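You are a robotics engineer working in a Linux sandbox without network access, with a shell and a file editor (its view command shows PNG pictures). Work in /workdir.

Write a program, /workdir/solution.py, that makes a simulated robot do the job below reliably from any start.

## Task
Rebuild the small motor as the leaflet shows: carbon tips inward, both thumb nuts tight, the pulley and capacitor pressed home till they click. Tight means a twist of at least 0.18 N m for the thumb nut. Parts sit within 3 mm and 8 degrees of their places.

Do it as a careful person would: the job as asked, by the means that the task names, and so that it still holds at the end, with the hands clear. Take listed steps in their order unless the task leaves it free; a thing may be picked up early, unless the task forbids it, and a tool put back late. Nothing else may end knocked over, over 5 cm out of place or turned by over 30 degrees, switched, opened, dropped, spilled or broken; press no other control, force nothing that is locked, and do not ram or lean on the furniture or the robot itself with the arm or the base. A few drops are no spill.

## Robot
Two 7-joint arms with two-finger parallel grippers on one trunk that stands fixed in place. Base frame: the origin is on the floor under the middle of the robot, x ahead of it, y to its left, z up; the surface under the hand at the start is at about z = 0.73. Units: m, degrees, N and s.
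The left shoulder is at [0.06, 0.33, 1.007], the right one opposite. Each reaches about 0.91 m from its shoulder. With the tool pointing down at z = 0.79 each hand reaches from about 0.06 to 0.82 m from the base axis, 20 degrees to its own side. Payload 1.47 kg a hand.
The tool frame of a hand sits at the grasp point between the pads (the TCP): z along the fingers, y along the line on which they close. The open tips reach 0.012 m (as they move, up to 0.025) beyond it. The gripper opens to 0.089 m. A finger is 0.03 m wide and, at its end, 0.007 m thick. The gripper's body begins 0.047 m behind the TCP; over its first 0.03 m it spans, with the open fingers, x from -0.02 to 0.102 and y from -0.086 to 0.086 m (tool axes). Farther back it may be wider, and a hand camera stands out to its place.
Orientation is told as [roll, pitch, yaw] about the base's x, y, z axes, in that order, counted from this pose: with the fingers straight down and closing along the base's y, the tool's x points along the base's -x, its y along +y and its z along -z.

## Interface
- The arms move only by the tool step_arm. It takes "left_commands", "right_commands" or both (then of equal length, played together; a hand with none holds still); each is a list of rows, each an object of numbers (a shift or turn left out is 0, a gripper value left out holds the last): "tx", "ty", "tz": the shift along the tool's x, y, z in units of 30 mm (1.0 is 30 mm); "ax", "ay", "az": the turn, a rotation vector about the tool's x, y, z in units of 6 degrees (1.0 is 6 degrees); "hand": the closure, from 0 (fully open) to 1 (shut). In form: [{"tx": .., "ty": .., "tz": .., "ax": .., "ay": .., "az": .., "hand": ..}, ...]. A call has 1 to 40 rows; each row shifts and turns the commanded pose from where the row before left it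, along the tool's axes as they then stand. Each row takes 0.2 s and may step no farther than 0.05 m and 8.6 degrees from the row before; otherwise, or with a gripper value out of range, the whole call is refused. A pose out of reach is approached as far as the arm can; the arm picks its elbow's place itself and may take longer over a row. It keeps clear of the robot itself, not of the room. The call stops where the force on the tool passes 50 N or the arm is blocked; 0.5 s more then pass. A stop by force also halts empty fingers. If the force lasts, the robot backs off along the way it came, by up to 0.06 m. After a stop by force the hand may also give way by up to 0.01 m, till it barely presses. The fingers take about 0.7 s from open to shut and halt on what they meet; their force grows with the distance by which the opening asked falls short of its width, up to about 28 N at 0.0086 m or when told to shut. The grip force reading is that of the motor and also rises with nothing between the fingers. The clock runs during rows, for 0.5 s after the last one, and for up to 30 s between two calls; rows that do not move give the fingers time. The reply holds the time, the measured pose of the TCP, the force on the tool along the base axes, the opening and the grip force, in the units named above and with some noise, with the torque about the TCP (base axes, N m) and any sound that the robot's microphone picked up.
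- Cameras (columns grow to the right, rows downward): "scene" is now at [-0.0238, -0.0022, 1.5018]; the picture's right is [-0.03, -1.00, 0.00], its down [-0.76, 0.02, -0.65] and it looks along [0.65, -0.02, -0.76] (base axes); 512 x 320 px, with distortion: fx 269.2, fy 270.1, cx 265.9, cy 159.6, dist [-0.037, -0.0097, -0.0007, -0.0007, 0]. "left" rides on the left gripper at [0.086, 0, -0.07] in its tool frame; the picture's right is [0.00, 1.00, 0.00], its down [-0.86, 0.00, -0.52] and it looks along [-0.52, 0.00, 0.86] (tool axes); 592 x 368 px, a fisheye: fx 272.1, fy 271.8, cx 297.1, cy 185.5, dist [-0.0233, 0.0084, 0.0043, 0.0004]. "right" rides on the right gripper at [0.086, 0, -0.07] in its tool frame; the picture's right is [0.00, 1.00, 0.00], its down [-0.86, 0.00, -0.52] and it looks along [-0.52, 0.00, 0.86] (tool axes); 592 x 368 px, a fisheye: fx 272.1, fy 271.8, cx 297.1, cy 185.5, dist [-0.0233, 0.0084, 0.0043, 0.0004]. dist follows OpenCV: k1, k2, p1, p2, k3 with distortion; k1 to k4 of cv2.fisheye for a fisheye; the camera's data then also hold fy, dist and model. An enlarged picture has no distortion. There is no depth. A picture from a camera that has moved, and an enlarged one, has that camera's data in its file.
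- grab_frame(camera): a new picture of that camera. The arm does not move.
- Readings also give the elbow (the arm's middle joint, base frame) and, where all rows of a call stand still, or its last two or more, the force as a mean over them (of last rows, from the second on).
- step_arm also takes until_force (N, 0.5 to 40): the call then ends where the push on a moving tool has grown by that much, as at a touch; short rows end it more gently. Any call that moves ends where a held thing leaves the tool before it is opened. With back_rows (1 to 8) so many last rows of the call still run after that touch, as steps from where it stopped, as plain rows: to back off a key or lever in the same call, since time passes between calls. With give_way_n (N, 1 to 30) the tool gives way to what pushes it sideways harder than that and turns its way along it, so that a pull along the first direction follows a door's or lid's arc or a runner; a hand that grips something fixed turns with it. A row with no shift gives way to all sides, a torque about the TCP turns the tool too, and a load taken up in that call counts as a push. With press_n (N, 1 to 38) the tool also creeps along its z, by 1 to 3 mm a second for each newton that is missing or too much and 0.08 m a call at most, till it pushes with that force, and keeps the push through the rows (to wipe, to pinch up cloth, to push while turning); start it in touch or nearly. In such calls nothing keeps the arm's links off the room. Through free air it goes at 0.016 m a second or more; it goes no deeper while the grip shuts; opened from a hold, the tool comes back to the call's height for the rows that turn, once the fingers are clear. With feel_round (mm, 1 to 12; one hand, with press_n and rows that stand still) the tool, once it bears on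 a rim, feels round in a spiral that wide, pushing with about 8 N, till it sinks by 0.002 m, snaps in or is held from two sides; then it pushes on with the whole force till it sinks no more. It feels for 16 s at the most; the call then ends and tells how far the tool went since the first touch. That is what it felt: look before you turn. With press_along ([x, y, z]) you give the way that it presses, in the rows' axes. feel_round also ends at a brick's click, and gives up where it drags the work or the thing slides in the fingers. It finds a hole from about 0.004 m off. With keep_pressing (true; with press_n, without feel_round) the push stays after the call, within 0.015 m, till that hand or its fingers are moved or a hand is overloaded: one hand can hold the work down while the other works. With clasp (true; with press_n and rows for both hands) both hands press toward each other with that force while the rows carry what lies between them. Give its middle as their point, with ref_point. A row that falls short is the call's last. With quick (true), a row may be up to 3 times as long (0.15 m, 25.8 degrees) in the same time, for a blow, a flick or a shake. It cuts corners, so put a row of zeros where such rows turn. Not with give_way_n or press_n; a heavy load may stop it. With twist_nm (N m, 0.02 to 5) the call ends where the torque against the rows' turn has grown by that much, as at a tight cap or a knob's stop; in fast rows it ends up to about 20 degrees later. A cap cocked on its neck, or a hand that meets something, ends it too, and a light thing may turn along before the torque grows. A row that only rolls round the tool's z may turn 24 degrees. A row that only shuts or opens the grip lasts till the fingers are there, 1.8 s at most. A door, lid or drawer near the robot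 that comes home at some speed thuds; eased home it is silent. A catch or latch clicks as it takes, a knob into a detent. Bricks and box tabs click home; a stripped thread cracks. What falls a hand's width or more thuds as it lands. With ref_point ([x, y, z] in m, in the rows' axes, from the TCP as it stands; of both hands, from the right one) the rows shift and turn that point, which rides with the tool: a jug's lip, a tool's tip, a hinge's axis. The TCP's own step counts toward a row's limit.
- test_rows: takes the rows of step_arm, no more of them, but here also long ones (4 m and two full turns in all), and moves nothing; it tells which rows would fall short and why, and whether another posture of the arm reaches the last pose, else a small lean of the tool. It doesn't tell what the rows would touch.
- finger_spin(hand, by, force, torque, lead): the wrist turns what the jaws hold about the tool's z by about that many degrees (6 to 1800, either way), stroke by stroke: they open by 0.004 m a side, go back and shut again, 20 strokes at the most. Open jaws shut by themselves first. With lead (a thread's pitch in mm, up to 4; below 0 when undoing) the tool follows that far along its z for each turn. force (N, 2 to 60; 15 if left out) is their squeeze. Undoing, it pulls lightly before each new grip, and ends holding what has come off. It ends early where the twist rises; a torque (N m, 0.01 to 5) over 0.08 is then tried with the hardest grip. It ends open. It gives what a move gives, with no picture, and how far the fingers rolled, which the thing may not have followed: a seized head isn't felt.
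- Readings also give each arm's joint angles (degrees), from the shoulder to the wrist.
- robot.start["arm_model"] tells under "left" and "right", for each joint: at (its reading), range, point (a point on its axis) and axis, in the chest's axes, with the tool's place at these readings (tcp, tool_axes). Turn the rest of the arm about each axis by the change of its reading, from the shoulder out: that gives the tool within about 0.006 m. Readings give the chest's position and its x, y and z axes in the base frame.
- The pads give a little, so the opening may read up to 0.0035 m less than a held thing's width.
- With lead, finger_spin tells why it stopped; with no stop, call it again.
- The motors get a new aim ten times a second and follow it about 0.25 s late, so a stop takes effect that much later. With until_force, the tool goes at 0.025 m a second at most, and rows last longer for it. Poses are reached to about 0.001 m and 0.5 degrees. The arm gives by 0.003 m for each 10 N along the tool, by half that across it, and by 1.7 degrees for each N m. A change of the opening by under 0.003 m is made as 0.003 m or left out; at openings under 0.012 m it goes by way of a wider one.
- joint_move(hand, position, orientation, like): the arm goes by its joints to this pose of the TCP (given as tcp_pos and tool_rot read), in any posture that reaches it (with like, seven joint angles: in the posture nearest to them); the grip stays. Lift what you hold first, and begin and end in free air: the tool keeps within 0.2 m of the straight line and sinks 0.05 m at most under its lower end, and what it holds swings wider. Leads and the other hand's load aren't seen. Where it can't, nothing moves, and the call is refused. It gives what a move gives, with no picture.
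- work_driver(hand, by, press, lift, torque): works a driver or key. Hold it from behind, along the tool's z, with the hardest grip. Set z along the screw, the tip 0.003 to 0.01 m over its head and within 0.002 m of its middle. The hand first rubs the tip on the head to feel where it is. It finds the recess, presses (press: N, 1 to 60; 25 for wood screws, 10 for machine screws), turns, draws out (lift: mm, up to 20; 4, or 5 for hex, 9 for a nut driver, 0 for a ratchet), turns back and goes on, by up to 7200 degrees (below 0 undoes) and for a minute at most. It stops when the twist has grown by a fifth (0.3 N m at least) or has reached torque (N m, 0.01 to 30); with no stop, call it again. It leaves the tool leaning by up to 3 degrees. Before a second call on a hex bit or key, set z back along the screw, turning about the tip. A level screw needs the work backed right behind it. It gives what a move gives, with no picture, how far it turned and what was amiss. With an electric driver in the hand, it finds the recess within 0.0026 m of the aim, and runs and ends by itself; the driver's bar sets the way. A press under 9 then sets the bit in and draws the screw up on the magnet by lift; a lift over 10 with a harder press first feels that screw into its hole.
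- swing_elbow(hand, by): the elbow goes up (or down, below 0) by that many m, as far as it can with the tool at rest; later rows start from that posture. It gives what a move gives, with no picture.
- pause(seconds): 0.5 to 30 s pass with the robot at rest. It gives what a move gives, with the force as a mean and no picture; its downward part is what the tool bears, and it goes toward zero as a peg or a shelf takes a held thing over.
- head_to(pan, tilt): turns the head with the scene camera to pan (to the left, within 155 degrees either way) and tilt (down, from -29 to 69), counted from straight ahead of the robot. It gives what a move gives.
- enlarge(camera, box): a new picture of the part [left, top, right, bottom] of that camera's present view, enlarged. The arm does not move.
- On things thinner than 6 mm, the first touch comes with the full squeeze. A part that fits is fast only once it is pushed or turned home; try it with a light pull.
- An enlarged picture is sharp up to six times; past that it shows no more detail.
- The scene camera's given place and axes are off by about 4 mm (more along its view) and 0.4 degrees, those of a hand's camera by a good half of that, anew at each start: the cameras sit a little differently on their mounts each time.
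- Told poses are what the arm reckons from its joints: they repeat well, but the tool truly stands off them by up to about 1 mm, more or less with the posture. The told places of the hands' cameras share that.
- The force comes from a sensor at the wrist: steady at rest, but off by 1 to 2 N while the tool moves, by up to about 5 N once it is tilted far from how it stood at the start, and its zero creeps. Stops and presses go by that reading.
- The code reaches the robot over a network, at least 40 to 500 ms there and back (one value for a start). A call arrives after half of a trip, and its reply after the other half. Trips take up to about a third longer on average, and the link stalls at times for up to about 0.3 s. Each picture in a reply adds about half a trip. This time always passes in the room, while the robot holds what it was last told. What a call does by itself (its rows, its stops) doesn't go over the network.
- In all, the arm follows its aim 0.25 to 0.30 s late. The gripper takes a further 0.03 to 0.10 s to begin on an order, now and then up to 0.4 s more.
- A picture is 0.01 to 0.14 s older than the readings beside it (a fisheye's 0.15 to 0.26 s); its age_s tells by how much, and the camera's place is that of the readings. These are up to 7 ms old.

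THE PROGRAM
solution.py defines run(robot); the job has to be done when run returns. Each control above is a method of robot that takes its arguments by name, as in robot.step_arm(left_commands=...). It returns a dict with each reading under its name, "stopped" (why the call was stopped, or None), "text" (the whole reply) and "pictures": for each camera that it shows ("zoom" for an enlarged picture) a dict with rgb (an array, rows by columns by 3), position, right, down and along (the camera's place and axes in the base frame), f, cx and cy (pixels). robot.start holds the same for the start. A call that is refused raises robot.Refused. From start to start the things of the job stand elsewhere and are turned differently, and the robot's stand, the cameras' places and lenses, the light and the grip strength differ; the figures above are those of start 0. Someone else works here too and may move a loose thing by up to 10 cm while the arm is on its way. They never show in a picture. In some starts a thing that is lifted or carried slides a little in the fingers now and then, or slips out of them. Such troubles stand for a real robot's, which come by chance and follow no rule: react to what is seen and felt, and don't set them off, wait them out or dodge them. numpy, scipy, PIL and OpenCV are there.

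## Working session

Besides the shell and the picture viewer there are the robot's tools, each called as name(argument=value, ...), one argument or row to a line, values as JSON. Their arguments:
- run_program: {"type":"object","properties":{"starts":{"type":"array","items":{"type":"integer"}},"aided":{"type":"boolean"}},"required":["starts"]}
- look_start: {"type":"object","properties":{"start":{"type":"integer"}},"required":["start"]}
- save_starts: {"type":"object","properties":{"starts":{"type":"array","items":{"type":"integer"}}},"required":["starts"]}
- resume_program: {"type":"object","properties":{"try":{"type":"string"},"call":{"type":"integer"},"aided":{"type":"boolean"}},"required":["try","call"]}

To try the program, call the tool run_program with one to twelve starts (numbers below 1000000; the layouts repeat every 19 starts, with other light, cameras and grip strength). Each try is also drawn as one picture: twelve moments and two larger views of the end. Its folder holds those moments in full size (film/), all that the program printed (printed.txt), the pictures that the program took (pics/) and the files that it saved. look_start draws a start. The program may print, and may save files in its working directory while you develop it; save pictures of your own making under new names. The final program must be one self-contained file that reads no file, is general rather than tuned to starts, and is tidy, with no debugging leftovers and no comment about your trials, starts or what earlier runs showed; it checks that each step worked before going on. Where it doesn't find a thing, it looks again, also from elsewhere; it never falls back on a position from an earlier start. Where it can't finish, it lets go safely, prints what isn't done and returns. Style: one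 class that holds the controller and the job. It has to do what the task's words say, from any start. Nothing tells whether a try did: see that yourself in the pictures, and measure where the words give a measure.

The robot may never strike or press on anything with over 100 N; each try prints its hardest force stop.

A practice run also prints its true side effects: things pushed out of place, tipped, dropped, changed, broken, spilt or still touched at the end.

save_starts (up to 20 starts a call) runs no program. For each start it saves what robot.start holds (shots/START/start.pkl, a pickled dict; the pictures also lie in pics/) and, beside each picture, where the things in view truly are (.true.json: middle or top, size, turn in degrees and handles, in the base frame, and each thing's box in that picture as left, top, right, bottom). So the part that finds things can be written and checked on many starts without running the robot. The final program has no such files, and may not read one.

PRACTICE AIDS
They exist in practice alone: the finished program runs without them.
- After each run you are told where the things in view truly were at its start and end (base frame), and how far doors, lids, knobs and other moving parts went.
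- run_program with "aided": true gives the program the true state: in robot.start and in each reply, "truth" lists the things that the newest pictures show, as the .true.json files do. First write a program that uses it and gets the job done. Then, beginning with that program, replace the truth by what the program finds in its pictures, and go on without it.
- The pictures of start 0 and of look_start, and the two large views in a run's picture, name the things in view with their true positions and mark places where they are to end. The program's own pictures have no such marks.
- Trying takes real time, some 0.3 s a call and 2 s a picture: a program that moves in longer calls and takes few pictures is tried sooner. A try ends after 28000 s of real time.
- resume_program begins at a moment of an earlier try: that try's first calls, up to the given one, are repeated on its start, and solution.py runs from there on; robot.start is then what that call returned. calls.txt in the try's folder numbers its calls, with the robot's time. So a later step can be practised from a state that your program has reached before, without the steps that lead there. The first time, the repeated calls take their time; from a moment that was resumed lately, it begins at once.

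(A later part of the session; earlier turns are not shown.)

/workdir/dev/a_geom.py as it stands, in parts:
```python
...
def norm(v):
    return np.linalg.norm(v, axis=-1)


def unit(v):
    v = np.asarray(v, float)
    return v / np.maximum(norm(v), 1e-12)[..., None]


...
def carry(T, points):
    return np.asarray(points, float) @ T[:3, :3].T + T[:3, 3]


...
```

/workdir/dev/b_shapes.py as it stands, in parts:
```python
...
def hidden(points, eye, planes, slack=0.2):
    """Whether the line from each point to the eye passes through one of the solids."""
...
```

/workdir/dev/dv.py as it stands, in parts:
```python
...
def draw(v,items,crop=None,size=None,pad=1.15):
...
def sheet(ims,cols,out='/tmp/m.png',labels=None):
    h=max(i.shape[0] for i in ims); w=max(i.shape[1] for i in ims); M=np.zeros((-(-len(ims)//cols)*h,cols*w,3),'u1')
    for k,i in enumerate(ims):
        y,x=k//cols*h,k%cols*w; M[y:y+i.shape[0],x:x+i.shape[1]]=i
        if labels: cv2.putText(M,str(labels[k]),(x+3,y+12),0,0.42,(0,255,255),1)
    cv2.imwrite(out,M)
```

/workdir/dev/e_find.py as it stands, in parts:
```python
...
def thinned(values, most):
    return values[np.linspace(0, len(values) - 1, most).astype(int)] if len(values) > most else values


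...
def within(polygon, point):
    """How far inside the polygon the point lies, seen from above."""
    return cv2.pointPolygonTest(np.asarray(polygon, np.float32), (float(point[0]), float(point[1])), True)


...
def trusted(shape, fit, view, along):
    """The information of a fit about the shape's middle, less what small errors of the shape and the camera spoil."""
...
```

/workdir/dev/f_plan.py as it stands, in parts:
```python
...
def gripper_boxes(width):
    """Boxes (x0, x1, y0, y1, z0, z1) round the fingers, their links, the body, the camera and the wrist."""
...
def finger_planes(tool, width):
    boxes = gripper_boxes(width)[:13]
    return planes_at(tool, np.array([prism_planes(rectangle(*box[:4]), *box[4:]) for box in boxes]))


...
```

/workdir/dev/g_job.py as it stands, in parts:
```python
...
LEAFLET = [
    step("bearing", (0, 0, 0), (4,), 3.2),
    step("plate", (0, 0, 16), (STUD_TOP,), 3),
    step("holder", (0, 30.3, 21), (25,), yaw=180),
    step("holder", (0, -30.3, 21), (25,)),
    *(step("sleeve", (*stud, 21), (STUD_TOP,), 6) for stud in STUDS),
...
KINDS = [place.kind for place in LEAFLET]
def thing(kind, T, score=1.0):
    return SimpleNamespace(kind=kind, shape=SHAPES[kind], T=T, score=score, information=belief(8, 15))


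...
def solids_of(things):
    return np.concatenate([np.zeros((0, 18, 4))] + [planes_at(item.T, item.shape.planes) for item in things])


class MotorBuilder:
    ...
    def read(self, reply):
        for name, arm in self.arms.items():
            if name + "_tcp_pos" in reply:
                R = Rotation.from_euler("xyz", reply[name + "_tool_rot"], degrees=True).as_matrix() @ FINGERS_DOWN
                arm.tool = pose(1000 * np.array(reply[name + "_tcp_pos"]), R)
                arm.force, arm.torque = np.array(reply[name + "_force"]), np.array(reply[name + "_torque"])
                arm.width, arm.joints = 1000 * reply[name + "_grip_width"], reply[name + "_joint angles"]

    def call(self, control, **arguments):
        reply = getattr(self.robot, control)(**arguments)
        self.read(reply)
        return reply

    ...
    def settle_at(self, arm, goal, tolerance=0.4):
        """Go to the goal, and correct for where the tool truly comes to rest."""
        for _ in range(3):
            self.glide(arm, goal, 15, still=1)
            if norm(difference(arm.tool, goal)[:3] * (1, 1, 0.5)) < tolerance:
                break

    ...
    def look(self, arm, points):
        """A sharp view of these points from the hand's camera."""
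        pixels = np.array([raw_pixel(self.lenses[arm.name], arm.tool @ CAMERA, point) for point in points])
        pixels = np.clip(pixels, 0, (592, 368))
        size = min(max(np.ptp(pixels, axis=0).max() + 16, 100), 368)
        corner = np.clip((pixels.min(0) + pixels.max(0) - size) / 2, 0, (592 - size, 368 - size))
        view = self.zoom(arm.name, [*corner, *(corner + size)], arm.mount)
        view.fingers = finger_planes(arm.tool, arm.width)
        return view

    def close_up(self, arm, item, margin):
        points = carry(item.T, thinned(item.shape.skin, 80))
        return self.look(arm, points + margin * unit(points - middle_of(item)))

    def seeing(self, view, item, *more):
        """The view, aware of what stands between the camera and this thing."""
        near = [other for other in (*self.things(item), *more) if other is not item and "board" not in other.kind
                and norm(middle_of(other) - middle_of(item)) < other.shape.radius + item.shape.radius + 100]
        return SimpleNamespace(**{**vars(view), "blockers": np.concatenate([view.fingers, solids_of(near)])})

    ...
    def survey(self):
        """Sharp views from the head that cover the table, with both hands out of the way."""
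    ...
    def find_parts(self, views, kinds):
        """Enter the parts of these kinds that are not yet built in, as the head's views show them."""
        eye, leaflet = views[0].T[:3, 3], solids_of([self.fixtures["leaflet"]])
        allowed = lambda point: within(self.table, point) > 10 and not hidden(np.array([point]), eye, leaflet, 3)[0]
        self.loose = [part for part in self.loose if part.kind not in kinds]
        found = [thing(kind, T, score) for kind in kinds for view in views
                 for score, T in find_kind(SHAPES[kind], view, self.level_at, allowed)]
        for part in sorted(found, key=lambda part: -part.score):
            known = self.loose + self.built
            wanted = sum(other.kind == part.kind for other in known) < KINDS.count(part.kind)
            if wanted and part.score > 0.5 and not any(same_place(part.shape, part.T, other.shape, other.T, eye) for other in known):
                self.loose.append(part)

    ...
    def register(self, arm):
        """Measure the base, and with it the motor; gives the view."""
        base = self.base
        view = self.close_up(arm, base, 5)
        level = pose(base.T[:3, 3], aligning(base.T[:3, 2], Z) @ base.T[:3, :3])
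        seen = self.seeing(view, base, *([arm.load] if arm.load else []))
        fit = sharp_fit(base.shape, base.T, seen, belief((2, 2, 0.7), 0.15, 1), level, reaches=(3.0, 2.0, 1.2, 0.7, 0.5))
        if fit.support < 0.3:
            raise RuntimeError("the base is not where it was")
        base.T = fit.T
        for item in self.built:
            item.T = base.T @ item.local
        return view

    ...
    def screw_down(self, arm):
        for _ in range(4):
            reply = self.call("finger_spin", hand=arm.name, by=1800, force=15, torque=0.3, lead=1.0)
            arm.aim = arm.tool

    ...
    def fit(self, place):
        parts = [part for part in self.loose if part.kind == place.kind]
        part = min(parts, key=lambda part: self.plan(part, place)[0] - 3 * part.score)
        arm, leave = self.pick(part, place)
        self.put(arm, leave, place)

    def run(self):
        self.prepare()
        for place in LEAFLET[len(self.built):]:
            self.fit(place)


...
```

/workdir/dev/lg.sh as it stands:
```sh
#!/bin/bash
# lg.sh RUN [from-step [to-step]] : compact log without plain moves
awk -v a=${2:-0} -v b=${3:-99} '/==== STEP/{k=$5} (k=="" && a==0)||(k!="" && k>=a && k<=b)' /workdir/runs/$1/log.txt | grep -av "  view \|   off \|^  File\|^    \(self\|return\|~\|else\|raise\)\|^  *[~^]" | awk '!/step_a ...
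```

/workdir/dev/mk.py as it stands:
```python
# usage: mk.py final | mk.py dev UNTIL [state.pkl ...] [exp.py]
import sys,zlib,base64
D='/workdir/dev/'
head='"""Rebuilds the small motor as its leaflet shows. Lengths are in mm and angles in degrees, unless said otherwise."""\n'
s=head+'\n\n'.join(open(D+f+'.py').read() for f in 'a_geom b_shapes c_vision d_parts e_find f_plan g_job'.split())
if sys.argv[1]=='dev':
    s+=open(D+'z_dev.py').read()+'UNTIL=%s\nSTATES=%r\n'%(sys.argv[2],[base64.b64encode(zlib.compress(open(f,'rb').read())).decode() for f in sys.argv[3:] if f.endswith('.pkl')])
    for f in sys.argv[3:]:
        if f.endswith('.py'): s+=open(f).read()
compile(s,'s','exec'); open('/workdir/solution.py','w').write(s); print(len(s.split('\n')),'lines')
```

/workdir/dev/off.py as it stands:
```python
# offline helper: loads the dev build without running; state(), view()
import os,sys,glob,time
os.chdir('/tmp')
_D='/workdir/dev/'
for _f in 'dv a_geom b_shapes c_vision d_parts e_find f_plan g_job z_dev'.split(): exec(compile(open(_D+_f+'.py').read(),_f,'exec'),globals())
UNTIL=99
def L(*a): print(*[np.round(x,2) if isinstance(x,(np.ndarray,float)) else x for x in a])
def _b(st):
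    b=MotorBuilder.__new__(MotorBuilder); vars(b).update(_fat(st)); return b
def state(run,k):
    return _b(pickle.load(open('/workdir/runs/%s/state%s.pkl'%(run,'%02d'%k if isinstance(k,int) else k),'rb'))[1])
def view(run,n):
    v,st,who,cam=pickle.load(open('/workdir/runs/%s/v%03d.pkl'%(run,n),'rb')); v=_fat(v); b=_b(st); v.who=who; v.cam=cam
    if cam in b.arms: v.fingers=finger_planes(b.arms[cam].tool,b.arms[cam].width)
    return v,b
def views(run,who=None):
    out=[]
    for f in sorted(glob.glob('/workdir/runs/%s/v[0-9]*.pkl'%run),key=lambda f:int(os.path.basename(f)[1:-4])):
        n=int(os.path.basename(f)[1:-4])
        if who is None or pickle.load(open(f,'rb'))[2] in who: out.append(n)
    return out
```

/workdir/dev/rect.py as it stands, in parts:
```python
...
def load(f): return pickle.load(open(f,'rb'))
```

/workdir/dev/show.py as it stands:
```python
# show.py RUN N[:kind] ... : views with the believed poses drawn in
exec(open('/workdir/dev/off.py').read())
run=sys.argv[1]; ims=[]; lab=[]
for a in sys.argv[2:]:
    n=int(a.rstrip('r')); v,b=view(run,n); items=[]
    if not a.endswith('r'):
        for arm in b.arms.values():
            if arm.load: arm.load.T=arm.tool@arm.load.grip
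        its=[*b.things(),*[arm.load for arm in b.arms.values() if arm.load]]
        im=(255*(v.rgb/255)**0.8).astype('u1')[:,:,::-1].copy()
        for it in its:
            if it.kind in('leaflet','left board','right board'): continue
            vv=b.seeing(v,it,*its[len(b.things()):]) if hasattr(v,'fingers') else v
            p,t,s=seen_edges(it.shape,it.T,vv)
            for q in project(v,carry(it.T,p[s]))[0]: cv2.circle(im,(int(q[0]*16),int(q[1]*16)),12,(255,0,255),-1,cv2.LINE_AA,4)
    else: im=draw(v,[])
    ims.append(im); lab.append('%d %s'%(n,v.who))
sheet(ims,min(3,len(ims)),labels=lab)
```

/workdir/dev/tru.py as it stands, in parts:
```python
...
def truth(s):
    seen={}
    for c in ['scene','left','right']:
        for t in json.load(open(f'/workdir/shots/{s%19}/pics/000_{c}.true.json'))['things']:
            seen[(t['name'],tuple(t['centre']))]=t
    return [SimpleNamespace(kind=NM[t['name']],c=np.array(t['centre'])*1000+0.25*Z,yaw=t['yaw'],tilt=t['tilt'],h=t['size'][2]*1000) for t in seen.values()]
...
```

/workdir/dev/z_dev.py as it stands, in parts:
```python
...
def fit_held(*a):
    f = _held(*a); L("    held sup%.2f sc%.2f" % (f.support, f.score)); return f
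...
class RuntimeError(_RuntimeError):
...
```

```bash
cd /workdir; dev/lg.sh 018_start0
```

```text
[120 0] ==== STEP 5 sleeve call 120
[122 302] joint_ l 0 {'position': [0.33, 0.58, 1.01], 'orientation': [0.0, 0.0, -137.2025981617658], 'like': [-43, -21, 0, 131, 0, 70, 0]} [329.9 579.9 1010.3] F [-0.1 0.2 0.3]  w18.4 j-1,0
[124 307] note sleeve sc1.18 [469.8 278.4 756.2] z[0. -0. 1.] ERR[0.8 -0.6 2.2] tilt 0.0/0
[126 318] joint_ r 0 {'position': [0.33, -0.58, 1.01], 'orientation': [0.0, 0.0, 137.20259816176582], 'like': [-43, -21, 0, 131, 0, 70, 0]} [329.6 -579.7 1009.7] F [0. -0.3 0.6]  w22.8 j-1,0
[128 324] note sleeve sc1.12 [468.5 279.5 754.1] z[-0. -0. 1.] ERR[-0.5 0.5 0.1] tilt 0.0/0
[128 324] plan sleeve 2.0 right w 14 [12. 0. 35.] yaw-121 lean30 roll-0 c0.3 l0.0 | yaw-150 lean30 roll-0 c0.8 l0.0 
[130 329] step_a r 8 {'until_force': 6} [462.4 268.9 774. ] F [-0.2 -0.2 0.1]  w22.8 j17,21
[133 335] fit register base sup0.75 sc0.98 [604.2 0.4 743.2] z[0.002 -0.001 1. ] yaw-90.1 d [-1.3 0.8 -0. ] [0. 0. -0.]
[134 335] held sup0.88 sc0.96
[134 335] sight sleeve [-0. -1. 0.] [-0.1 0.9 -0. ] ERR[-0.7 0. 0.3] tilt 0.5/0
[137 345] step_a r 31 {'until_force': 6} [594.9 -45.8 800.9] F [-0.7 -0.9 0.5]  w12.8 j8,15 stopped in row 31 (right hand): FORCE
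[137 345] SHORT 1.02 gate 103.6 lift 0.0 probe 0 0
[140 348] fit register base sup0.87 sc1.17 [604. 0. 743.4] z[0.003 0.001 1. ] yaw-90.2 d [-0.2 -0.3 0.2] [-0.1 0. -0.1]
[140 348] fit put sleeve sup0.94 sc1.09 [604.4 -39.4 766.2] z[-0.011 -0.004 1. ] yaw149.8 d [0.4 0.5 1.8] [0.3 -0.8 -0. ]
[140 348] ==== STEP 6 stator call 140
[143 358] note stator sc1.15 [721.3 292.7 764.7] z[0. -0. 1.] ERR[0.3 2.7 2.7] tilt 0.0/0
[145 364] note stator sc1.17 [722.4 289.9 762.1] z[-0. -0. 1.] ERR[1.4 -0.1 0.1] tilt 0.0/0
[145 364] plan stator 0.3 left w 58 [-6. 0. 47.] yaw-169 lean15 roll-0 c0.1 l0.0 | yaw90 lean15 roll0 c0.2 l0.0 
[147 368] step_a l 9 {'until_force': 6} [716.3 288.7 786. ] F [-0.3 -0.3 0.2]  w67.2 j6,26
[150 375] fit register base sup0.68 sc0.97 [605.6 -0.2 743.4] z[0.002 0.001 1. ] yaw-90.1 d [1.6 -0.2 -0. ] [0. -0. 0.1]
[151 375] held sup0.85 sc1.05
[151 375] sight stator [-1.1 -0.8 -0.2] [0.2 0. 0. ] ERR[1.3 -0.7 -0.3] tilt 0.2/0
[156 388] step_a l 25 {'until_force': 6} [605.5 5. 831.4] F [0.6 -0.1 -3. ]  w58.0 j34,-57
[156 388] SHORT 0.66 gate 73.6 lift 0.0 probe 0 0
[159 391] fit register base sup0.91 sc1.22 [605.4 -0.3 743.1] z[0.002 0. 1. ] yaw-90.1 d [-0.2 -0.1 -0.2] [0. 0. -0.]
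[159 391] fit put stator sup0.84 sc1.08 [606.1 -0.1 782.6] z[-0.002 0.01 1. ] yaw-90.2 d [0.5 0.2 -0.6] [-0.5 -0.2 -0. ]
[159 391] ==== STEP 7 rotor call 159
[162 405] note rotor sc0.93 [739. -291.2 802.6] z[-0. -0.03 1. ] ERR[0. -2.2 2.6] tilt 1.6/0
[164 412] note rotor sc0.96 [738.5 -288.9 799.6] z[-0. 0. 1.] ERR[-0.5 0.1 -0.4] tilt 0.0/0
[164 412] plan rotor 0.2 right w 10 [5. 0. 136.] yaw-180 lean15 roll0 c0.1 l0.0 | yaw-150 lean15 roll-0 c0.1 l0.0 
[166 418] step_a r 10 {'until_force': 6} [733.3 -288.5 864.7] F [0. -0.6 0.4]  w18.4 j0,5
[169 423] fit register base sup0.70 sc0.87 [604.6 -0.2 743.5] z[0.001 0.001 1. ] yaw-90.1 d [-0.9 0.1 0.4] [-0. -0.1 0. ]
[170 423] held sup0.77 sc0.96
[170 423] sight rotor [1.3 -0.4 0.3] [-0.1 1. -0. ] ERR[-0.3 -0.2 -1.5] tilt 1.0/1
[175 436] step_a r 22 {'until_force': 6} [600.1 -3.2 879.7] F [-0.2 -0.5 -1. ]  w10.0 j12,6 stopped in row 22 (right hand): FORCE
[175 436] SHORT -0.04 gate 24.0 lift 0.0 probe 0 0
[178 439] fit register base sup0.83 sc1.06 [604.3 0.2 743.6] z[-0. 0.002 1. ] yaw-90.1 d [-0.2 0.3 0. ] [-0.1 -0.1 0. ]
[178 439] fit put rotor sup0.82 sc0.94 [604.1 0.6 745. ] z[0.003 0.001 1. ] yaw-150.1 d [-0.3 0.5 0.4] [0.1 0.2 0. ]
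[178 439] ==== STEP 8 sleeve call 178
[181 451] note sleeve sc1.23 [477.1 -156.1 756. ] z[-0. -0. 1.] ERR[2.1 0.9 2. ] tilt 0.0/0
[183 458] note sleeve sc1.23 [476.2 -157.7 754.2] z[-0. 0. 1.] ERR[1.2 -0.7 0.2] tilt 0.0/0
[183 458] plan sleeve 0.6 left w 14 [0. 0. 26.] yaw-226 lean0 roll0 c0.0 l0.0 | yaw-255 lean0 roll0 c0.6 l0.0 
[185 463] step_a l 10 {'until_force': 6} [475.8 -157.8 765.9] F [0.1 -0.2 0.5]  w22.8 j20,14
[188 468] fit register base sup0.81 sc1.12 [605.2 -0.4 743.2] z[0.002 0.001 1. ] yaw-90.2 d [0.9 -0.6 -0.3] [0.1 0.1 -0.1]
[189 468] held sup0.93 sc0.99
[189 468] sight sleeve [-1. -0.7 0.4] [-0. 0.8 0. ] ERR[0.7 -0.2 -0.4] tilt 1.0/0
[194 478] step_a l 20 {'until_force': 6} [605.3 38.1 845.8] F [-1.1 0.2 4.5]  w14.0 j22,-37
[194 478] SHORT 0.31 gate 49.6 lift 0.0 probe 0 0
[197 482] fit register base sup0.84 sc1.18 [605.4 -0.3 742.9] z[0.002 0.001 1. ] yaw-90.2 d [0.2 0.2 -0.3] [-0. 0. 0.]
[197 482] fit put sleeve sup0.85 sc1.11 [605.3 40.8 817.3] z[0.004 -0.012 1. ] yaw-30.2 d [-0.4 1. -0.5] [0.7 0.1 0. ]
[197 482] ==== STEP 9 sleeve call 197
[199 489] note sleeve sc1.13 [649.8 414.4 740.9] z[0.05 1. -0.08] ERR[-3.2 0.4 4.9] tilt 94.8/90
[201 496] note sleeve sc0.70 [654.4 419.5 737.5] z[0.03 1. -0.06] ERR[1.4 5.5 1.5] tilt 93.5/90
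[203 506] note sleeve sc1.05 [654.4 411.7 737.6] z[0.01 1. -0.06] ERR[1.4 -2.3 1.6] tilt 93.3/90
[203 506] plan sleeve 5.5 left w 14 [22. 0. 21.] yaw90 lean-12 roll0 c1.0 l0.0 | yaw-150 lean75 roll-0 c3.2 l1.7 
[205 510] step_a l 8 {'until_force': 6} [654.1 407.2 759.5] F [-0.1 -0.3 0.2]  w22.8 j12,-76
[209 522] fit register base sup0.65 sc0.97 [606. -0.1 743. ] z[0.002 -0. 1. ] yaw-90.1 d [0.6 0.1 0.1] [0.1 -0. 0.1]
[210 522] held sup0.85 sc0.99
[210 522] sight sleeve [-0.1 0.3 0.6] [0. -4.1 0.1] ERR[-0.3 -0.7 1.1] tilt 175.9/177
[215 530] step_a l 20 {'until_force': 6} [585.4 -51.9 885.2] F [-2.6 -1.2 -1.5]  w12.8 j9,135 stopped in row 9 (left hand): FORCE
[215 530] SHORT 47.66 gate 49.6 lift 1.68 probe 0 0
[217 532] held sup0.91 sc1.02
[217 532] sight sleeve [-0.3 0.3 0.7] [-0. -4.2 -0.1] ERR[-0.3 -1.1 0.9] tilt 179.8/179
[221 538] step_a l 18 {'until_force': 6} [585.9 -51.9 886.4] F [-2. -0.6 -0.9]  w12.8 j8,135 stopped in row 8 (left hand): FORCE
[221 538] SHORT 48.66 gate 49.6 lift 1.68 probe 0 0
[223 539] held sup0.90 sc1.03
[223 539] sight sleeve [-0.3 0.3 0.6] [0. -4.2 0.1] ERR[-0.7 -0.6 1.9] tilt 179.9/179
[225 544] step_a l 18 {'until_force': 6} [585.5 -52.5 886. ] F [-3.6 0.1 0.6]  w12.8 j8,135 stopped in row 9 (left hand): FORCE
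[225 544] SHORT 48.31 gate 49.6 lift 1.68 probe 1.1 0
[227 545] held sup0.88 sc1.03
[227 545] sight sleeve [-3.9 0.9 4.5] [-0.2 -4.2 -0.8] ERR[2.9 0.2 -3. ] tilt 179.0/179
[231 553] step_a l 18 {'until_force': 6} [584.8 -51.5 843.8] F [-1.6 -0.7 -1. ]  w12.8 j8,137
[231 553] SHORT 1.8 gate 49.6 lift 1.68 probe -1.1 0
[234 557] fit register base sup0.81 sc0.68 [606.2 -0.2 742.2] z[0. -0.001 1. ] yaw-90.2 d [0.2 -0.1 -0.8] [0. -0.1 -0.2]
[234 557] fit put sleeve sup0.91 sc1.22 [606. -40.4 847.7] z[-0.006 -0.003 -1. ] yaw44.2 d [-0.1 -0.1 0.4] [-0.2 0.3 -0. ]
[234 557] ==== STEP 10 fan call 234
[236 567] joint_ l 0 {'position': [0.33, 0.58, 1.01], 'orientation': [0.0, 0.0, -137.2025981617658], 'like': [-43, -21, 0, 131, 0, 70, 0]} [330. 579.4 1009.9] F [0.1 -0.2 -0.1]  w18.0 j-1,0
[238 570] note fan sc1.17 [663.8 -343.1 747.2] z[0. 0. 1.] ERR[-0.2 0.9 -0.8] tilt 0.0/0
[240 577] note fan sc1.09 [663.5 -343.7 748.3] z[0. -0. 1.] ERR[-0.5 0.3 0.3] tilt 0.0/0
[240 577] plan fan 0.4 right w 54 [0. 0. 22.] yaw-181 lean-0 roll-0 c0.0 l0.0 | yaw-120 lean0 roll-0 c0.0 l0.0 
[242 582] step_a r 9 {'until_force': 6} [663.1 -343.9 764.5] F [-0.1 -0.3 0.2]  w63.2 j-12,-6
[245 587] fit register base sup0.48 sc0.76 [606.3 0. 742.5] z[-0.001 0.001 1. ] yaw-90.2 d [0.1 0.3 0.3] [-0.1 -0.1 0. ]
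[246 587] held sup0.95 sc1.08
[246 587] sight fan [0.5 -1.1 0.1] [0. -0.4 -0. ] ERR[-1.1 0.4 -0.6] tilt 0.4/0
[250 598] step_a r 20 {'until_force': 6} [606.3 -0.9 856.7] F [-0.6 -0.5 0.7]  w52.8 j3,-28 stopped in row 20 (right hand): FORCE
[250 598] SHORT 1.53 gate 52.0 lift 0.0 probe 0 0
[253 600] fit register base sup0.78 sc1.03 [604.4 -0.1 743.3] z[0.001 0. 1. ] yaw-90.0 d [-1.9 -0.1 0.8] [0. 0.1 0.2]
[253 600] fit put fan sup0.92 sc1.15 [604.4 0.3 833.6] z[0.003 0.006 1. ] yaw-91.3 d [-0.1 0.3 0.2] [-0.3 0.1 -1.3]
[253 600] ==== STEP 11 bracket call 253
[255 608] note bracket sc1.18 [562.5 -305.7 755.7] z[-0.35 0.01 0.94] ERR[-0.5 -1.7 2.7] tilt 20.7/21
[257 615] note bracket sc1.13 [562.2 -303.7 753.5] z[-0.36 0.01 0.93] ERR[-0.8 0.3 0.5] tilt 21.1/21
[257 615] plan bracket 4.8 right w 39.8 [0. 0. 33.] yaw-236 lean11 roll-18 c1.5 l0.0 | yaw-60 lean0 roll-0 c0.3 l0.0 
[259 620] step_a r 9 {'until_force': 6} [552.8 -303. 777.4] F [0. -0.7 0.2]  w48.8 j-4,73
[262 628] fit register base sup0.78 sc1.11 [604. 0. 743.6] z[0.001 0.002 1. ] yaw-90.2 d [-0.4 0.1 0.3] [-0.1 0. -0.2]
[263 628] held sup0.83 sc1.07
[263 628] sight bracket [1.1 -0.5 0.3] [-0.7 -0.9 0.1] ERR[-0.5 0.5 -0.1] tilt 1.2/1
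[268 638] step_a r 14 {'until_force': 6} [606.2 -1.4 881.5] F [-0.9 -1.1 3.4]  w40.0 j24,-81
[268 638] SHORT 0.17 gate 19.6 lift 0.0 probe 0 0
[271 641] fit register base sup0.85 sc1.18 [604.2 0.2 743.6] z[0.001 0.001 1. ] yaw-90.1 d [0.2 0.1 0. ] [0.1 0. 0. ]
[271 641] fit put bracket sup0.78 sc1.09 [604.6 0.1 848.9] z[0. 0.007 1. ] yaw89.8 d [0.2 -0.2 0.3] [-0.4 -0. -0.1]
[271 641] ==== STEP 12 washer call 271
[273 648] note washer sc1.16 [529.2 -244.3 743.1] z[0. 0. 1.] ERR[0.2 -3.3 -4.9] tilt 0.0/0
[275 653] note washer sc1.17 [528.6 -240.7 747.7] z[-0. -0. 1.] ERR[-0.4 0.3 -0.3] tilt 0.0/0
[277 658] note washer sc1.13 [528.5 -240.4 747.5] z[0. 0. 1.] ERR[-0.5 0.6 -0.5] tilt 0.0/0
[277 658] plan washer 3.8 right w 20 [0. 0. 21.] yaw-259 lean0 roll0 c0.8 l0.0 | yaw-90 lean-0 roll-0 c2.5 l4.6 
[279 663] step_a r 9 {'until_force': 6} [528.4 -239.7 768.3] F [0.2 -0.4 0.5]  w29.2 j-4,88
[282 671] fit register base sup0.85 sc1.13 [604.2 0.3 743.9] z[0.001 0. 1. ] yaw-90.1 d [0. 0.2 0.3] [0. 0. 0.]
[283 671] held sup0.97 sc1.09
[283 671] sight washer [0.4 -0.8 -0. ] [-0.3 0.4 -0. ] ERR[-0.8 -0. -0.8] tilt 0.7/2
[286 677] step_a r 9 {'until_force': 6} [605.4 39. 883. ] F [0. -0.3 -0.1]  w18.4 j20,-49
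[286 677] SHORT 4.32 gate 11.6 lift 4.6 probe 0 0
[289 679] fit register base sup0.82 sc1.10 [604.4 0.2 744.1] z[0.001 0. 1. ] yaw-90.0 d [0.1 -0.1 0.2] [0. -0. 0.1]
[289 679] fit put washer sup0.87 sc1.05 [605.1 39.9 856.4] z[-0.011 -0.024 1. ] yaw165.0 d [0.6 -0.4 -0.7] [1.4 -0.6 -0. ]
[289 679] ==== STEP 13 washer call 289
[291 685] note washer sc1.11 [527.2 -287.7 743.3] z[0. -0. 1.] ERR[-0.8 3.3 -4.7] tilt 0.0/0
[293 692] note washer sc1.13 [526.7 -289.5 745.9] z[-0. 0. 1.] ERR[-1.3 1.5 -2.1] tilt 0.0/0
[293 692] plan washer 3.6 right w 20 [-10. 0. 21.] yaw-254 lean0 roll-0 c0.7 l0.0 | yaw-225 lean-0 roll0 c2.1 l4.6 
[295 697] step_a r 9 {'until_force': 6} [529.9 -299.7 765.6] F [-0.1 -0.5 0.4]  w28.8 j11,84
[298 702] fit register base sup0.81 sc0.86 [604.1 0. 744. ] z[0.001 0.001 1. ] yaw-90.3 d [-0.2 -0.2 -0.1] [-0. 0. -0.3]
[299 702] held sup0.99 sc1.26
[299 702] sight washer [-1.4 0.3 -0.5] [-0.1 -0.9 -0. ] ERR[-2.5 1.7 -1.7] tilt 1.0/1
[304 710] step_a r 9 {'until_force': 6} [612.7 -48.1 885.5] F [-1. -1.1 4.8]  w19.2 j22,81
[304 710] SHORT 7.99 gate 11.6 lift 4.6 probe 0 0
[306 712] held sup0.98 sc1.22
[306 712] sight washer [-0.6 0.5 -0.4] [-0.2 -0.9 -0. ] ERR[-2.3 1.5 -2.1] tilt 0.5/2
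[308 716] step_a r 9 {'until_force': 6} [612.5 -47.8 885.5] F [-1.3 -1.2 4.8]  w19.2 j22,81
[308 716] SHORT 7.83 gate 11.6 lift 4.6 probe 0 0
[310 717] held sup0.97 sc1.23
[310 717] sight washer [-1.2 0. -0.3] [-0.3 -1.4 -0. ] ERR[-1.9 2.2 -2.4] tilt 0.4/1
[314 724] step_a r 9 {'until_force': 6} [611.8 -46.3 884.8] F [-1.5 -0.4 3.9]  w19.2 j22,81
[314 724] SHORT 6.95 gate 11.6 lift 4.6 probe 1.1 0
[316 725] held sup0.96 sc1.22
[316 725] sight washer [-0.7 0. -0.2] [-0.3 -1.4 -0. ] ERR[-2.5 1.5 -2.3] tilt 0.3/1
[318 730] step_a r 9 {'until_force': 6} [612.9 -48.6 885.7] F [-1. -0.9 4.7]  w19.2 j21,81
[318 730] SHORT 7.78 gate 11.6 lift 4.6 probe -1.1 0
[320 731] held sup0.97 sc1.21
[320 731] sight washer [-0.7 0.4 -0.3] [-0.2 -1.8 -0. ] ERR[-1.9 1.5 -2.2] tilt 0.2/1
[322 735] step_a r 9 {'until_force': 6} [612.6 -47.8 885.6] F [-1.1 -1.1 4.5]  w19.2 j24,83
[322 735] SHORT 7.72 gate 11.6 lift 4.6 probe 0 0.9
[324 737] held sup0.97 sc1.21
[324 737] sight washer [-1. 0.3 -0.5] [-0.2 -1.9 -0. ] ERR[-2. 1.4 -2.6] tilt 0.2/1
[328 743] step_a r 9 {'until_force': 6} [613.4 -46.7 885.4] F [-0.9 -1.3 4.3]  w19.2 j23,83
[328 743] SHORT 7.66 gate 11.6 lift 4.6 probe 0 -0.9
[330 745] held sup0.93 sc1.20
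[330 745] sight washer [-1.2 -0. -0.3] [-0.4 -3.4 -0.1] ERR[-1.9 1.9 -2.1] tilt 1.5/2
[332 749] step_a r 9 {'until_force': 6} [610.2 -45.9 882.9] F [-0.1 -0.8 0.1]  w19.2 j22,84
[332 749] SHORT 4.64 gate 11.6 lift 4.6 probe 2.1 0
[335 752] fit register base sup0.78 sc0.85 [604.6 0. 744.2] z[0. 0.001 1. ] yaw-90.2 d [0.5 -0. 0.2] [0. -0. 0.1]
[335 752] fit put washer sup0.00 sc0.00 [603.5 -39. 854.1] z[-0.012 0.01 1. ] yaw29.8 d [-1.1 0.9 -3.1] [-0.5 -0.7 -0. ]
[335 752] ==== STEP 14 bearing call 335
[337 756] note bearing sc1.14 [518.3 -192.1 746.9] z[0.02 -0.07 1. ] ERR[0.3 0.9 1.9] tilt 4.4/6
[339 761] !!!! SETBACK the bearing has been moved
[339 761] Traceback (most recent call last):
 arm, leave = self.pick(part, place)
<run_path>.RuntimeError: the bearing has been moved
```

```bash
cd /workdir && export OMP_NUM_THREADS=1 && python dev/show.py 018_start0 201 217 227 245 293 306 && echo ok
```

```text
ok
```

View /tmp/m.png

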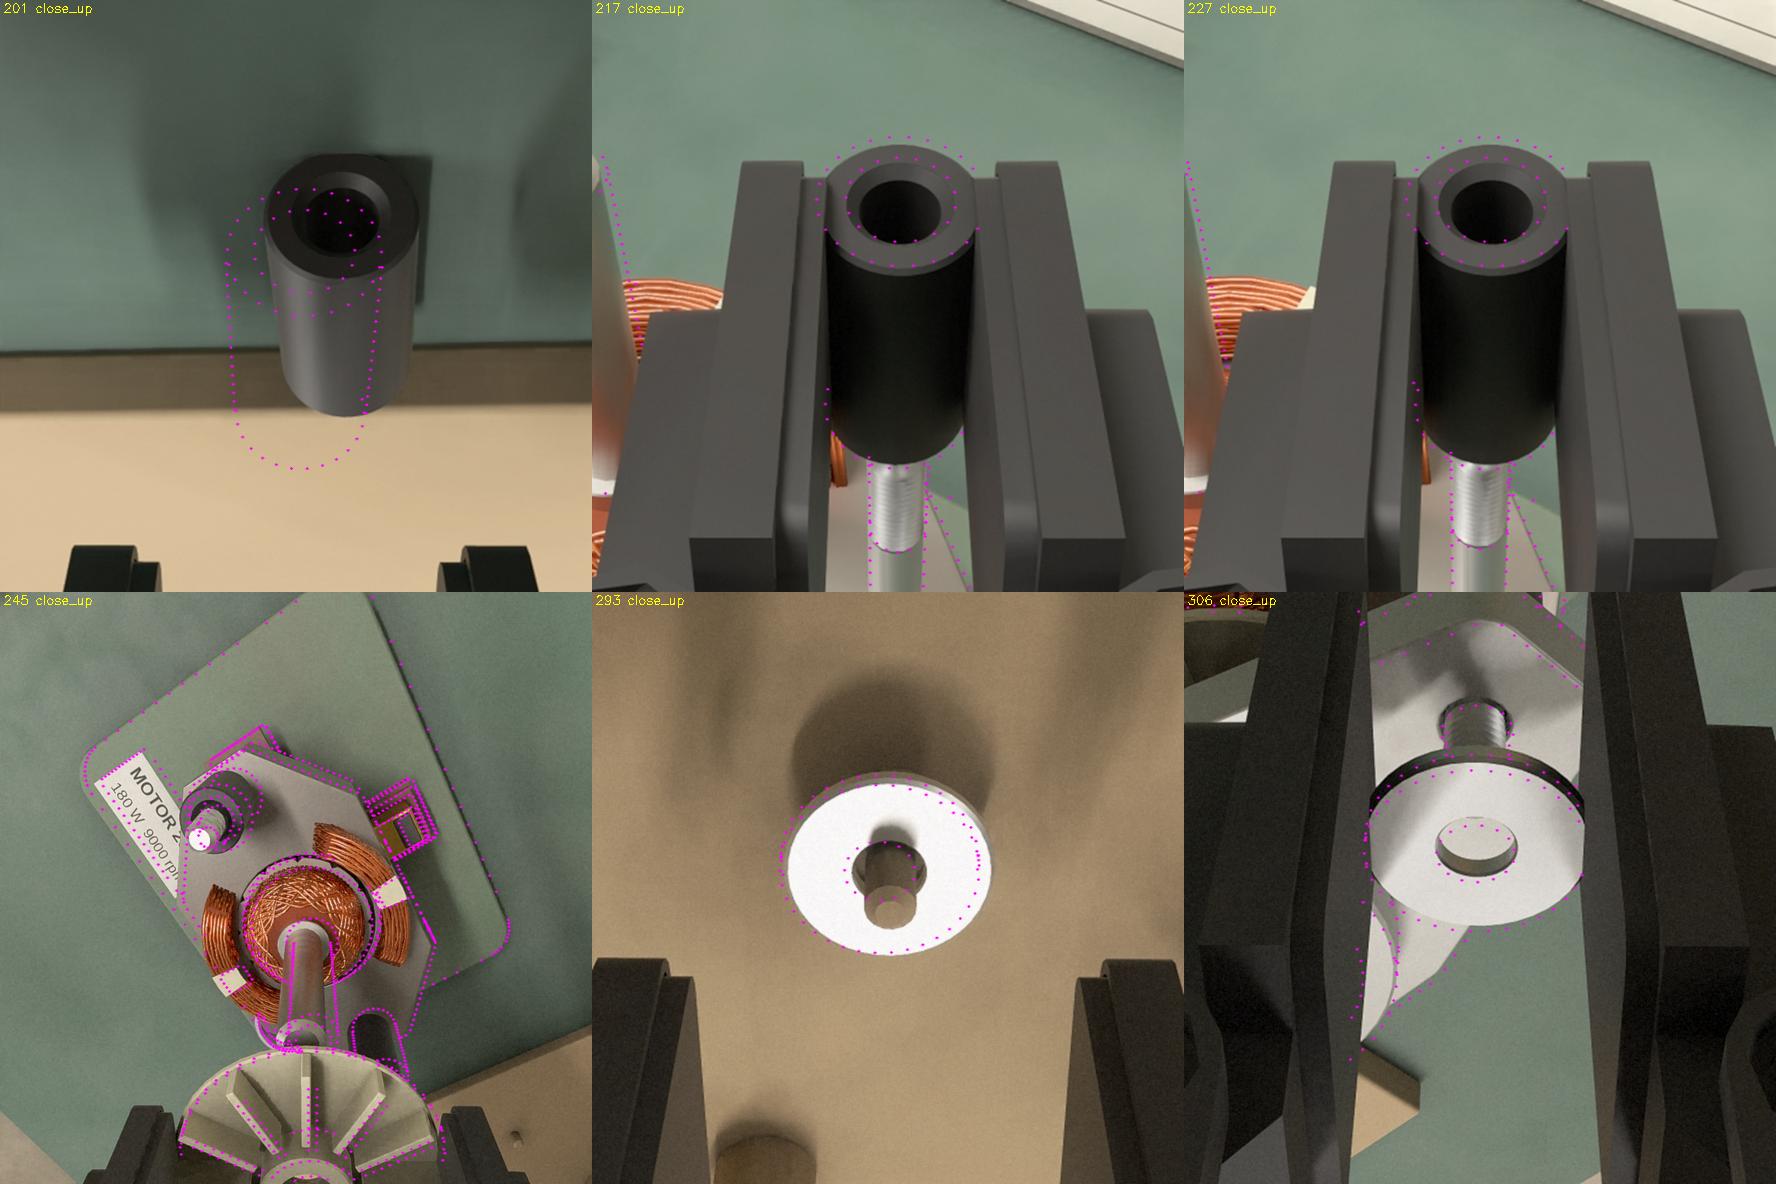

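```bash
cd /workdir && export OMP_NUM_THREADS=1 && cat >> dev/off.py <<'E'
def truth_log(run):
    out={}; f=open('/workdir/runs/%s/truth.pkl'%run,'rb')
    while True:
        try: n,T=pickle.load(f); out[n]=T
        except EOFError: return out
def true_of(TL,n,kind,c):
    ts=[t for t in TL.get(n,[]) if NM.get(t['name'],t['name'])==kind]
    t=min(ts,key=lambda t:norm(1000*np.array(t['centre'])-c)) if ts else None
    return (1000*np.array(t['centre']),t['tilt']) if t and norm(1000*np.array(t['centre'])-c)<15 else (None,None)
E
cat > /tmp/t3.py <<'E'
exec(open('/workdir/dev/off.py').read())
def L(*a): pass
ims=[];lab=[]
for run in ('016_start0','018_start0'):
    TL=truth_log(run)
    for n in [int(l.split()[0][1:]) for l in open('/workdir/runs/%s/log.txt'%run) if ' held sup' in l]:
        v,b=view(run,n); arm=b.arms[v.cam]; p=arm.load; p.T=arm.tool@p.grip; v=b.seeing(v,p)
        f=fit_held(p.shape,p.T,v,arm.tool@p.pinch); m=carry(f.T,p.shape.middle); c,tl=true_of(TL,n,p.kind,m)
        off=np.array([0.8,-0.3,-0.3]) if arm.name=='left' else np.array([-0.6,0.2,-0.3]); u=unit(m-v.T[:3,3])
        e=m-c-off; e0=carry(arm.tool@p.taken,p.shape.middle)-c-off
        sd=np.sqrt(u@np.linalg.inv(trusted(p.shape,f,v,0.0))[:3,:3]@u)
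        print(n,arm.name[0],p.kind,'sup%.2f'%f.support,'mono along %.1f (sd %.1f) across %.1f | taken along %.1f'%(e@u,sd,norm(e-u*(e@u)),e0@u),np.round(u,1))
        if n in(112,134,217,283,299,170): ims.append(draw(v,[(p.shape,f.T)],0,592,1.1 if p.kind!='rotor' else 0.5)); lab.append(n)
sheet(ims,3,labels=lab)
E
python /tmp/t3.py
```

```text
Traceback (most recent call last):
  File "/tmp/t3.py", line 8, in <module>
    f=fit_held(p.shape,p.T,v,arm.tool@p.pinch); m=carry(f.T,p.shape.middle); c,tl=true_of(TL,n,p.kind,m)
                                                                                  ~~~~~~~^^^^^^^^^^^^^^^
  File "<string>", line 28, in true_of
NameError: name 'NM' is not defined. Did you mean: '_NM'?
```

```bash
cd /workdir && export OMP_NUM_THREADS=1 && sed -i 's/if NM.get/if _NM.get/' dev/off.py && python /tmp/t3.py
```

```text
59 l plate sup0.75 mono along 0.7 (sd 0.3) across 0.5 | taken along -2.1 [ 0.9  0.  -0.4]
77 l holder sup0.90 mono along 1.3 (sd 0.4) across 0.8 | taken along -0.2 [-0.7 -0.  -0.7]
94 l holder sup0.94 mono along 0.6 (sd 0.4) across 0.6 | taken along -0.1 [-0.4 -0.  -0.9]
112 l sleeve sup0.86 mono along -2.4 (sd 0.4) across 0.7 | taken along -1.0 [-0.2  0.1 -1. ]
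134 r sleeve sup0.88 mono along -0.2 (sd 0.5) across 0.3 | taken along -0.6 [-0.2 -0.1 -1. ]
151 l stator sup0.85 mono along 1.0 (sd 0.2) across 0.6 | taken along -0.8 [-0.   0.5 -0.9]
170 r rotor sup0.77 mono along 0.9 (sd 0.5) across 0.7 | taken along 1.6 [-0.3 -0.2 -0.9]
189 l sleeve sup0.93 mono along 2.5 (sd 0.3) across 0.1 | taken along -0.8 [-0.2  0.7 -0.7]
210 l sleeve sup0.85 mono along 2.4 (sd 0.4) across 0.3 | taken along -2.3 [ 0.5  0.3 -0.8]
217 l sleeve sup0.91 mono along 2.7 (sd 0.4) across 0.4 | taken along -2.5 [ 0.5  0.3 -0.8]
223 l sleeve sup0.90 mono along 1.7 (sd 0.4) across 0.5 | taken along -3.3 [ 0.5  0.3 -0.8]
227 l sleeve sup0.88 mono along 3.8 (sd 0.4) across 0.6 | taken along -2.6 [ 0.5  0.3 -0.8]
246 r fan sup0.95 mono along 0.7 (sd 0.2) across 0.6 | taken along 0.6 [-0.3 -0.6 -0.7]
263 r bracket sup0.83 mono along -0.4 (sd 0.2) across 0.2 | taken along 0.1 [ 0.3 -0.6 -0.8]
283 r washer sup0.97 mono along 0.2 (sd 0.6) across 0.3 | taken along 0.8 [-0.  -0.7 -0.7]
299 r washer sup0.99 mono along 1.1 (sd 0.6) across 0.8 | taken along 2.0 [-0.5  0.5 -0.7]
306 r washer sup0.98 mono along 1.5 (sd 0.6) across 0.4 | taken along 2.6 [-0.5  0.5 -0.7]
310 r washer sup0.97 mono along 2.8 (sd 0.6) across 0.4 | taken along 2.5 [-0.5  0.5 -0.7]
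316 r washer sup0.96 mono along 2.7 (sd 0.6) across 0.6 | taken along 2.6 [-0.5  0.5 -0.7]
320 r washer sup0.97 mono along 1.7 (sd 0.6) across 0.1 | taken along 2.4 [-0.5  0.5 -0.7]
324 r washer sup0.97 mono along 1.3 (sd 0.7) across 0.3 | taken along 2.5 [-0.5  0.5 -0.7]
330 r washer sup0.93 mono along 2.7 (sd 0.6) across 0.4 | taken along 2.2 [-0.5  0.5 -0.7]
```

View /tmp/m.png

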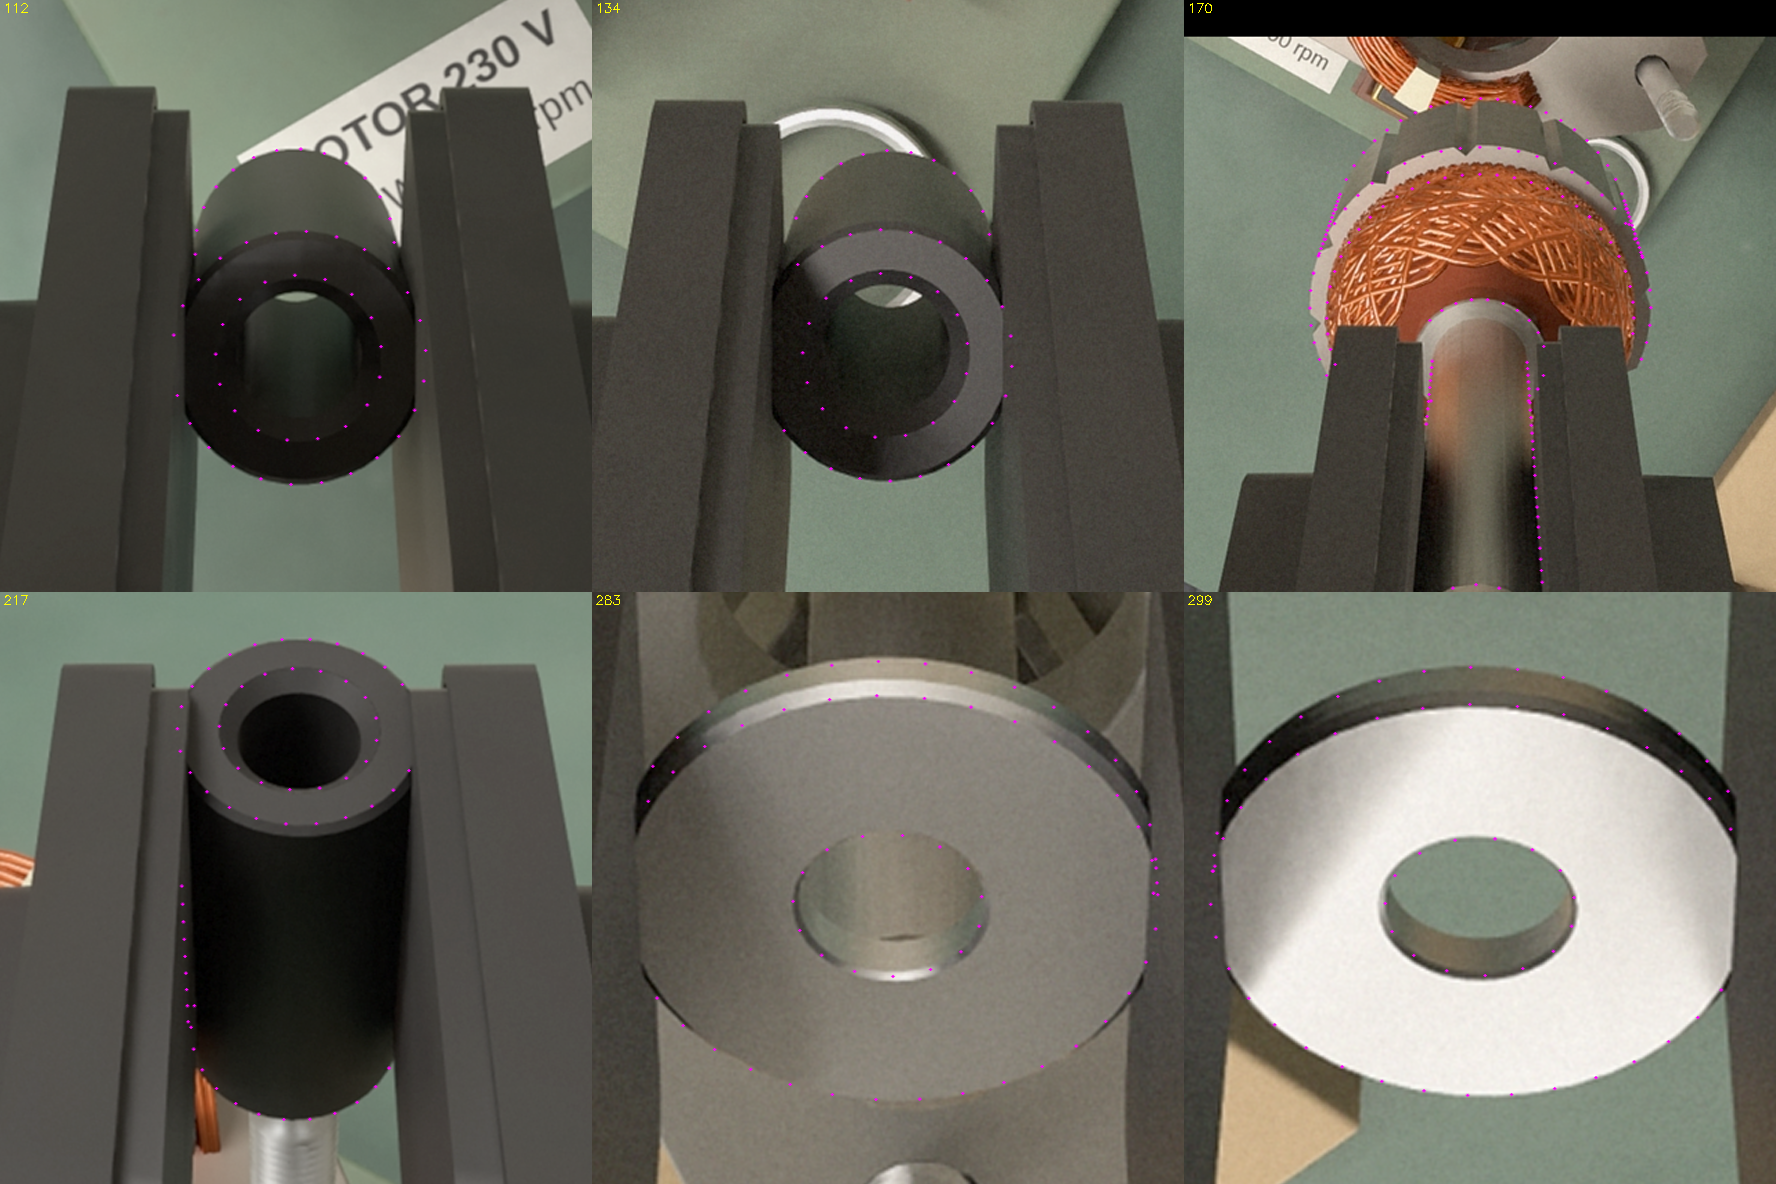

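```bash
cd /workdir/dev && export OMP_NUM_THREADS=1 && python - <<'E'
s=open('g_job.py').read()
s=s.replace('''        view.fingers = finger_planes(arm.tool, arm.width)''','''        view.fingers = finger_planes(arm.tool, arm.width)''')
s=s.replace('''        allowed = lambda point: within(self.table, point) > 10 and not hidden(np.array([point]), eye, leaflet, 3)[0]
''','''        allowed = lambda point: (within(self.table, point) > 10 and not hidden(np.array([point]), eye, screens, 3)[0])
''').replace('''eye, leaflet = views[0].T[:3, 3], solids_of([self.fixtures["leaflet"]])''','''eye, screens = views[0].T[:3, 3], solids_of([self.fixtures["leaflet"], *self.built])''')
s=s.replace('''        view = self.close_up(arm, base, 5)
''','''        view = self.look(arm, np.vstack([carry(item.T, thinned(item.shape.skin, 80)) for item in (base, *self.built)]))
''')
s=s.replace('''        parts = [part for part in self.loose if part.kind == place.kind]
''','''        parts = [part for part in self.loose if part.kind == place.kind]
        if not parts:
            raise RuntimeError(f"no {place.kind} is to be seen")
''')
s=s.replace('''        for place in LEAFLET[len(self.built):]:
            self.fit(place)
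''','''        setbacks = 0
        while len(self.built) < len(LEAFLET) and setbacks < 3:
            try:
                self.fit(LEAFLET[len(self.built)])
            except RuntimeError:
                setbacks += 1
                if any(arm.load for arm in self.arms.values()):
                    raise
                self.find_parts(self.survey(), set(KINDS[len(self.built):]))
''')
s=s.replace('''        for _ in range(4):
            reply = self.call("finger_spin"''','''        for _ in range(3):
            self.close_up(arm, thing("nut", arm.tool @ arm.load.grip), 30)
            reply = self.call("finger_spin"''')
open('g_job.py','w').write(s)
s=open('f_plan.py').read()
s=s.replace('''    boxes = gripper_boxes(width)[:13]
''','''    boxes = gripper_boxes(width - 1.6)[:13]
''')
open('f_plan.py','w').write(s)
E
cd /workdir && python dev/mk.py dev 19 runs/018_start0/state14.pkl
```

```text
1792 lines
```

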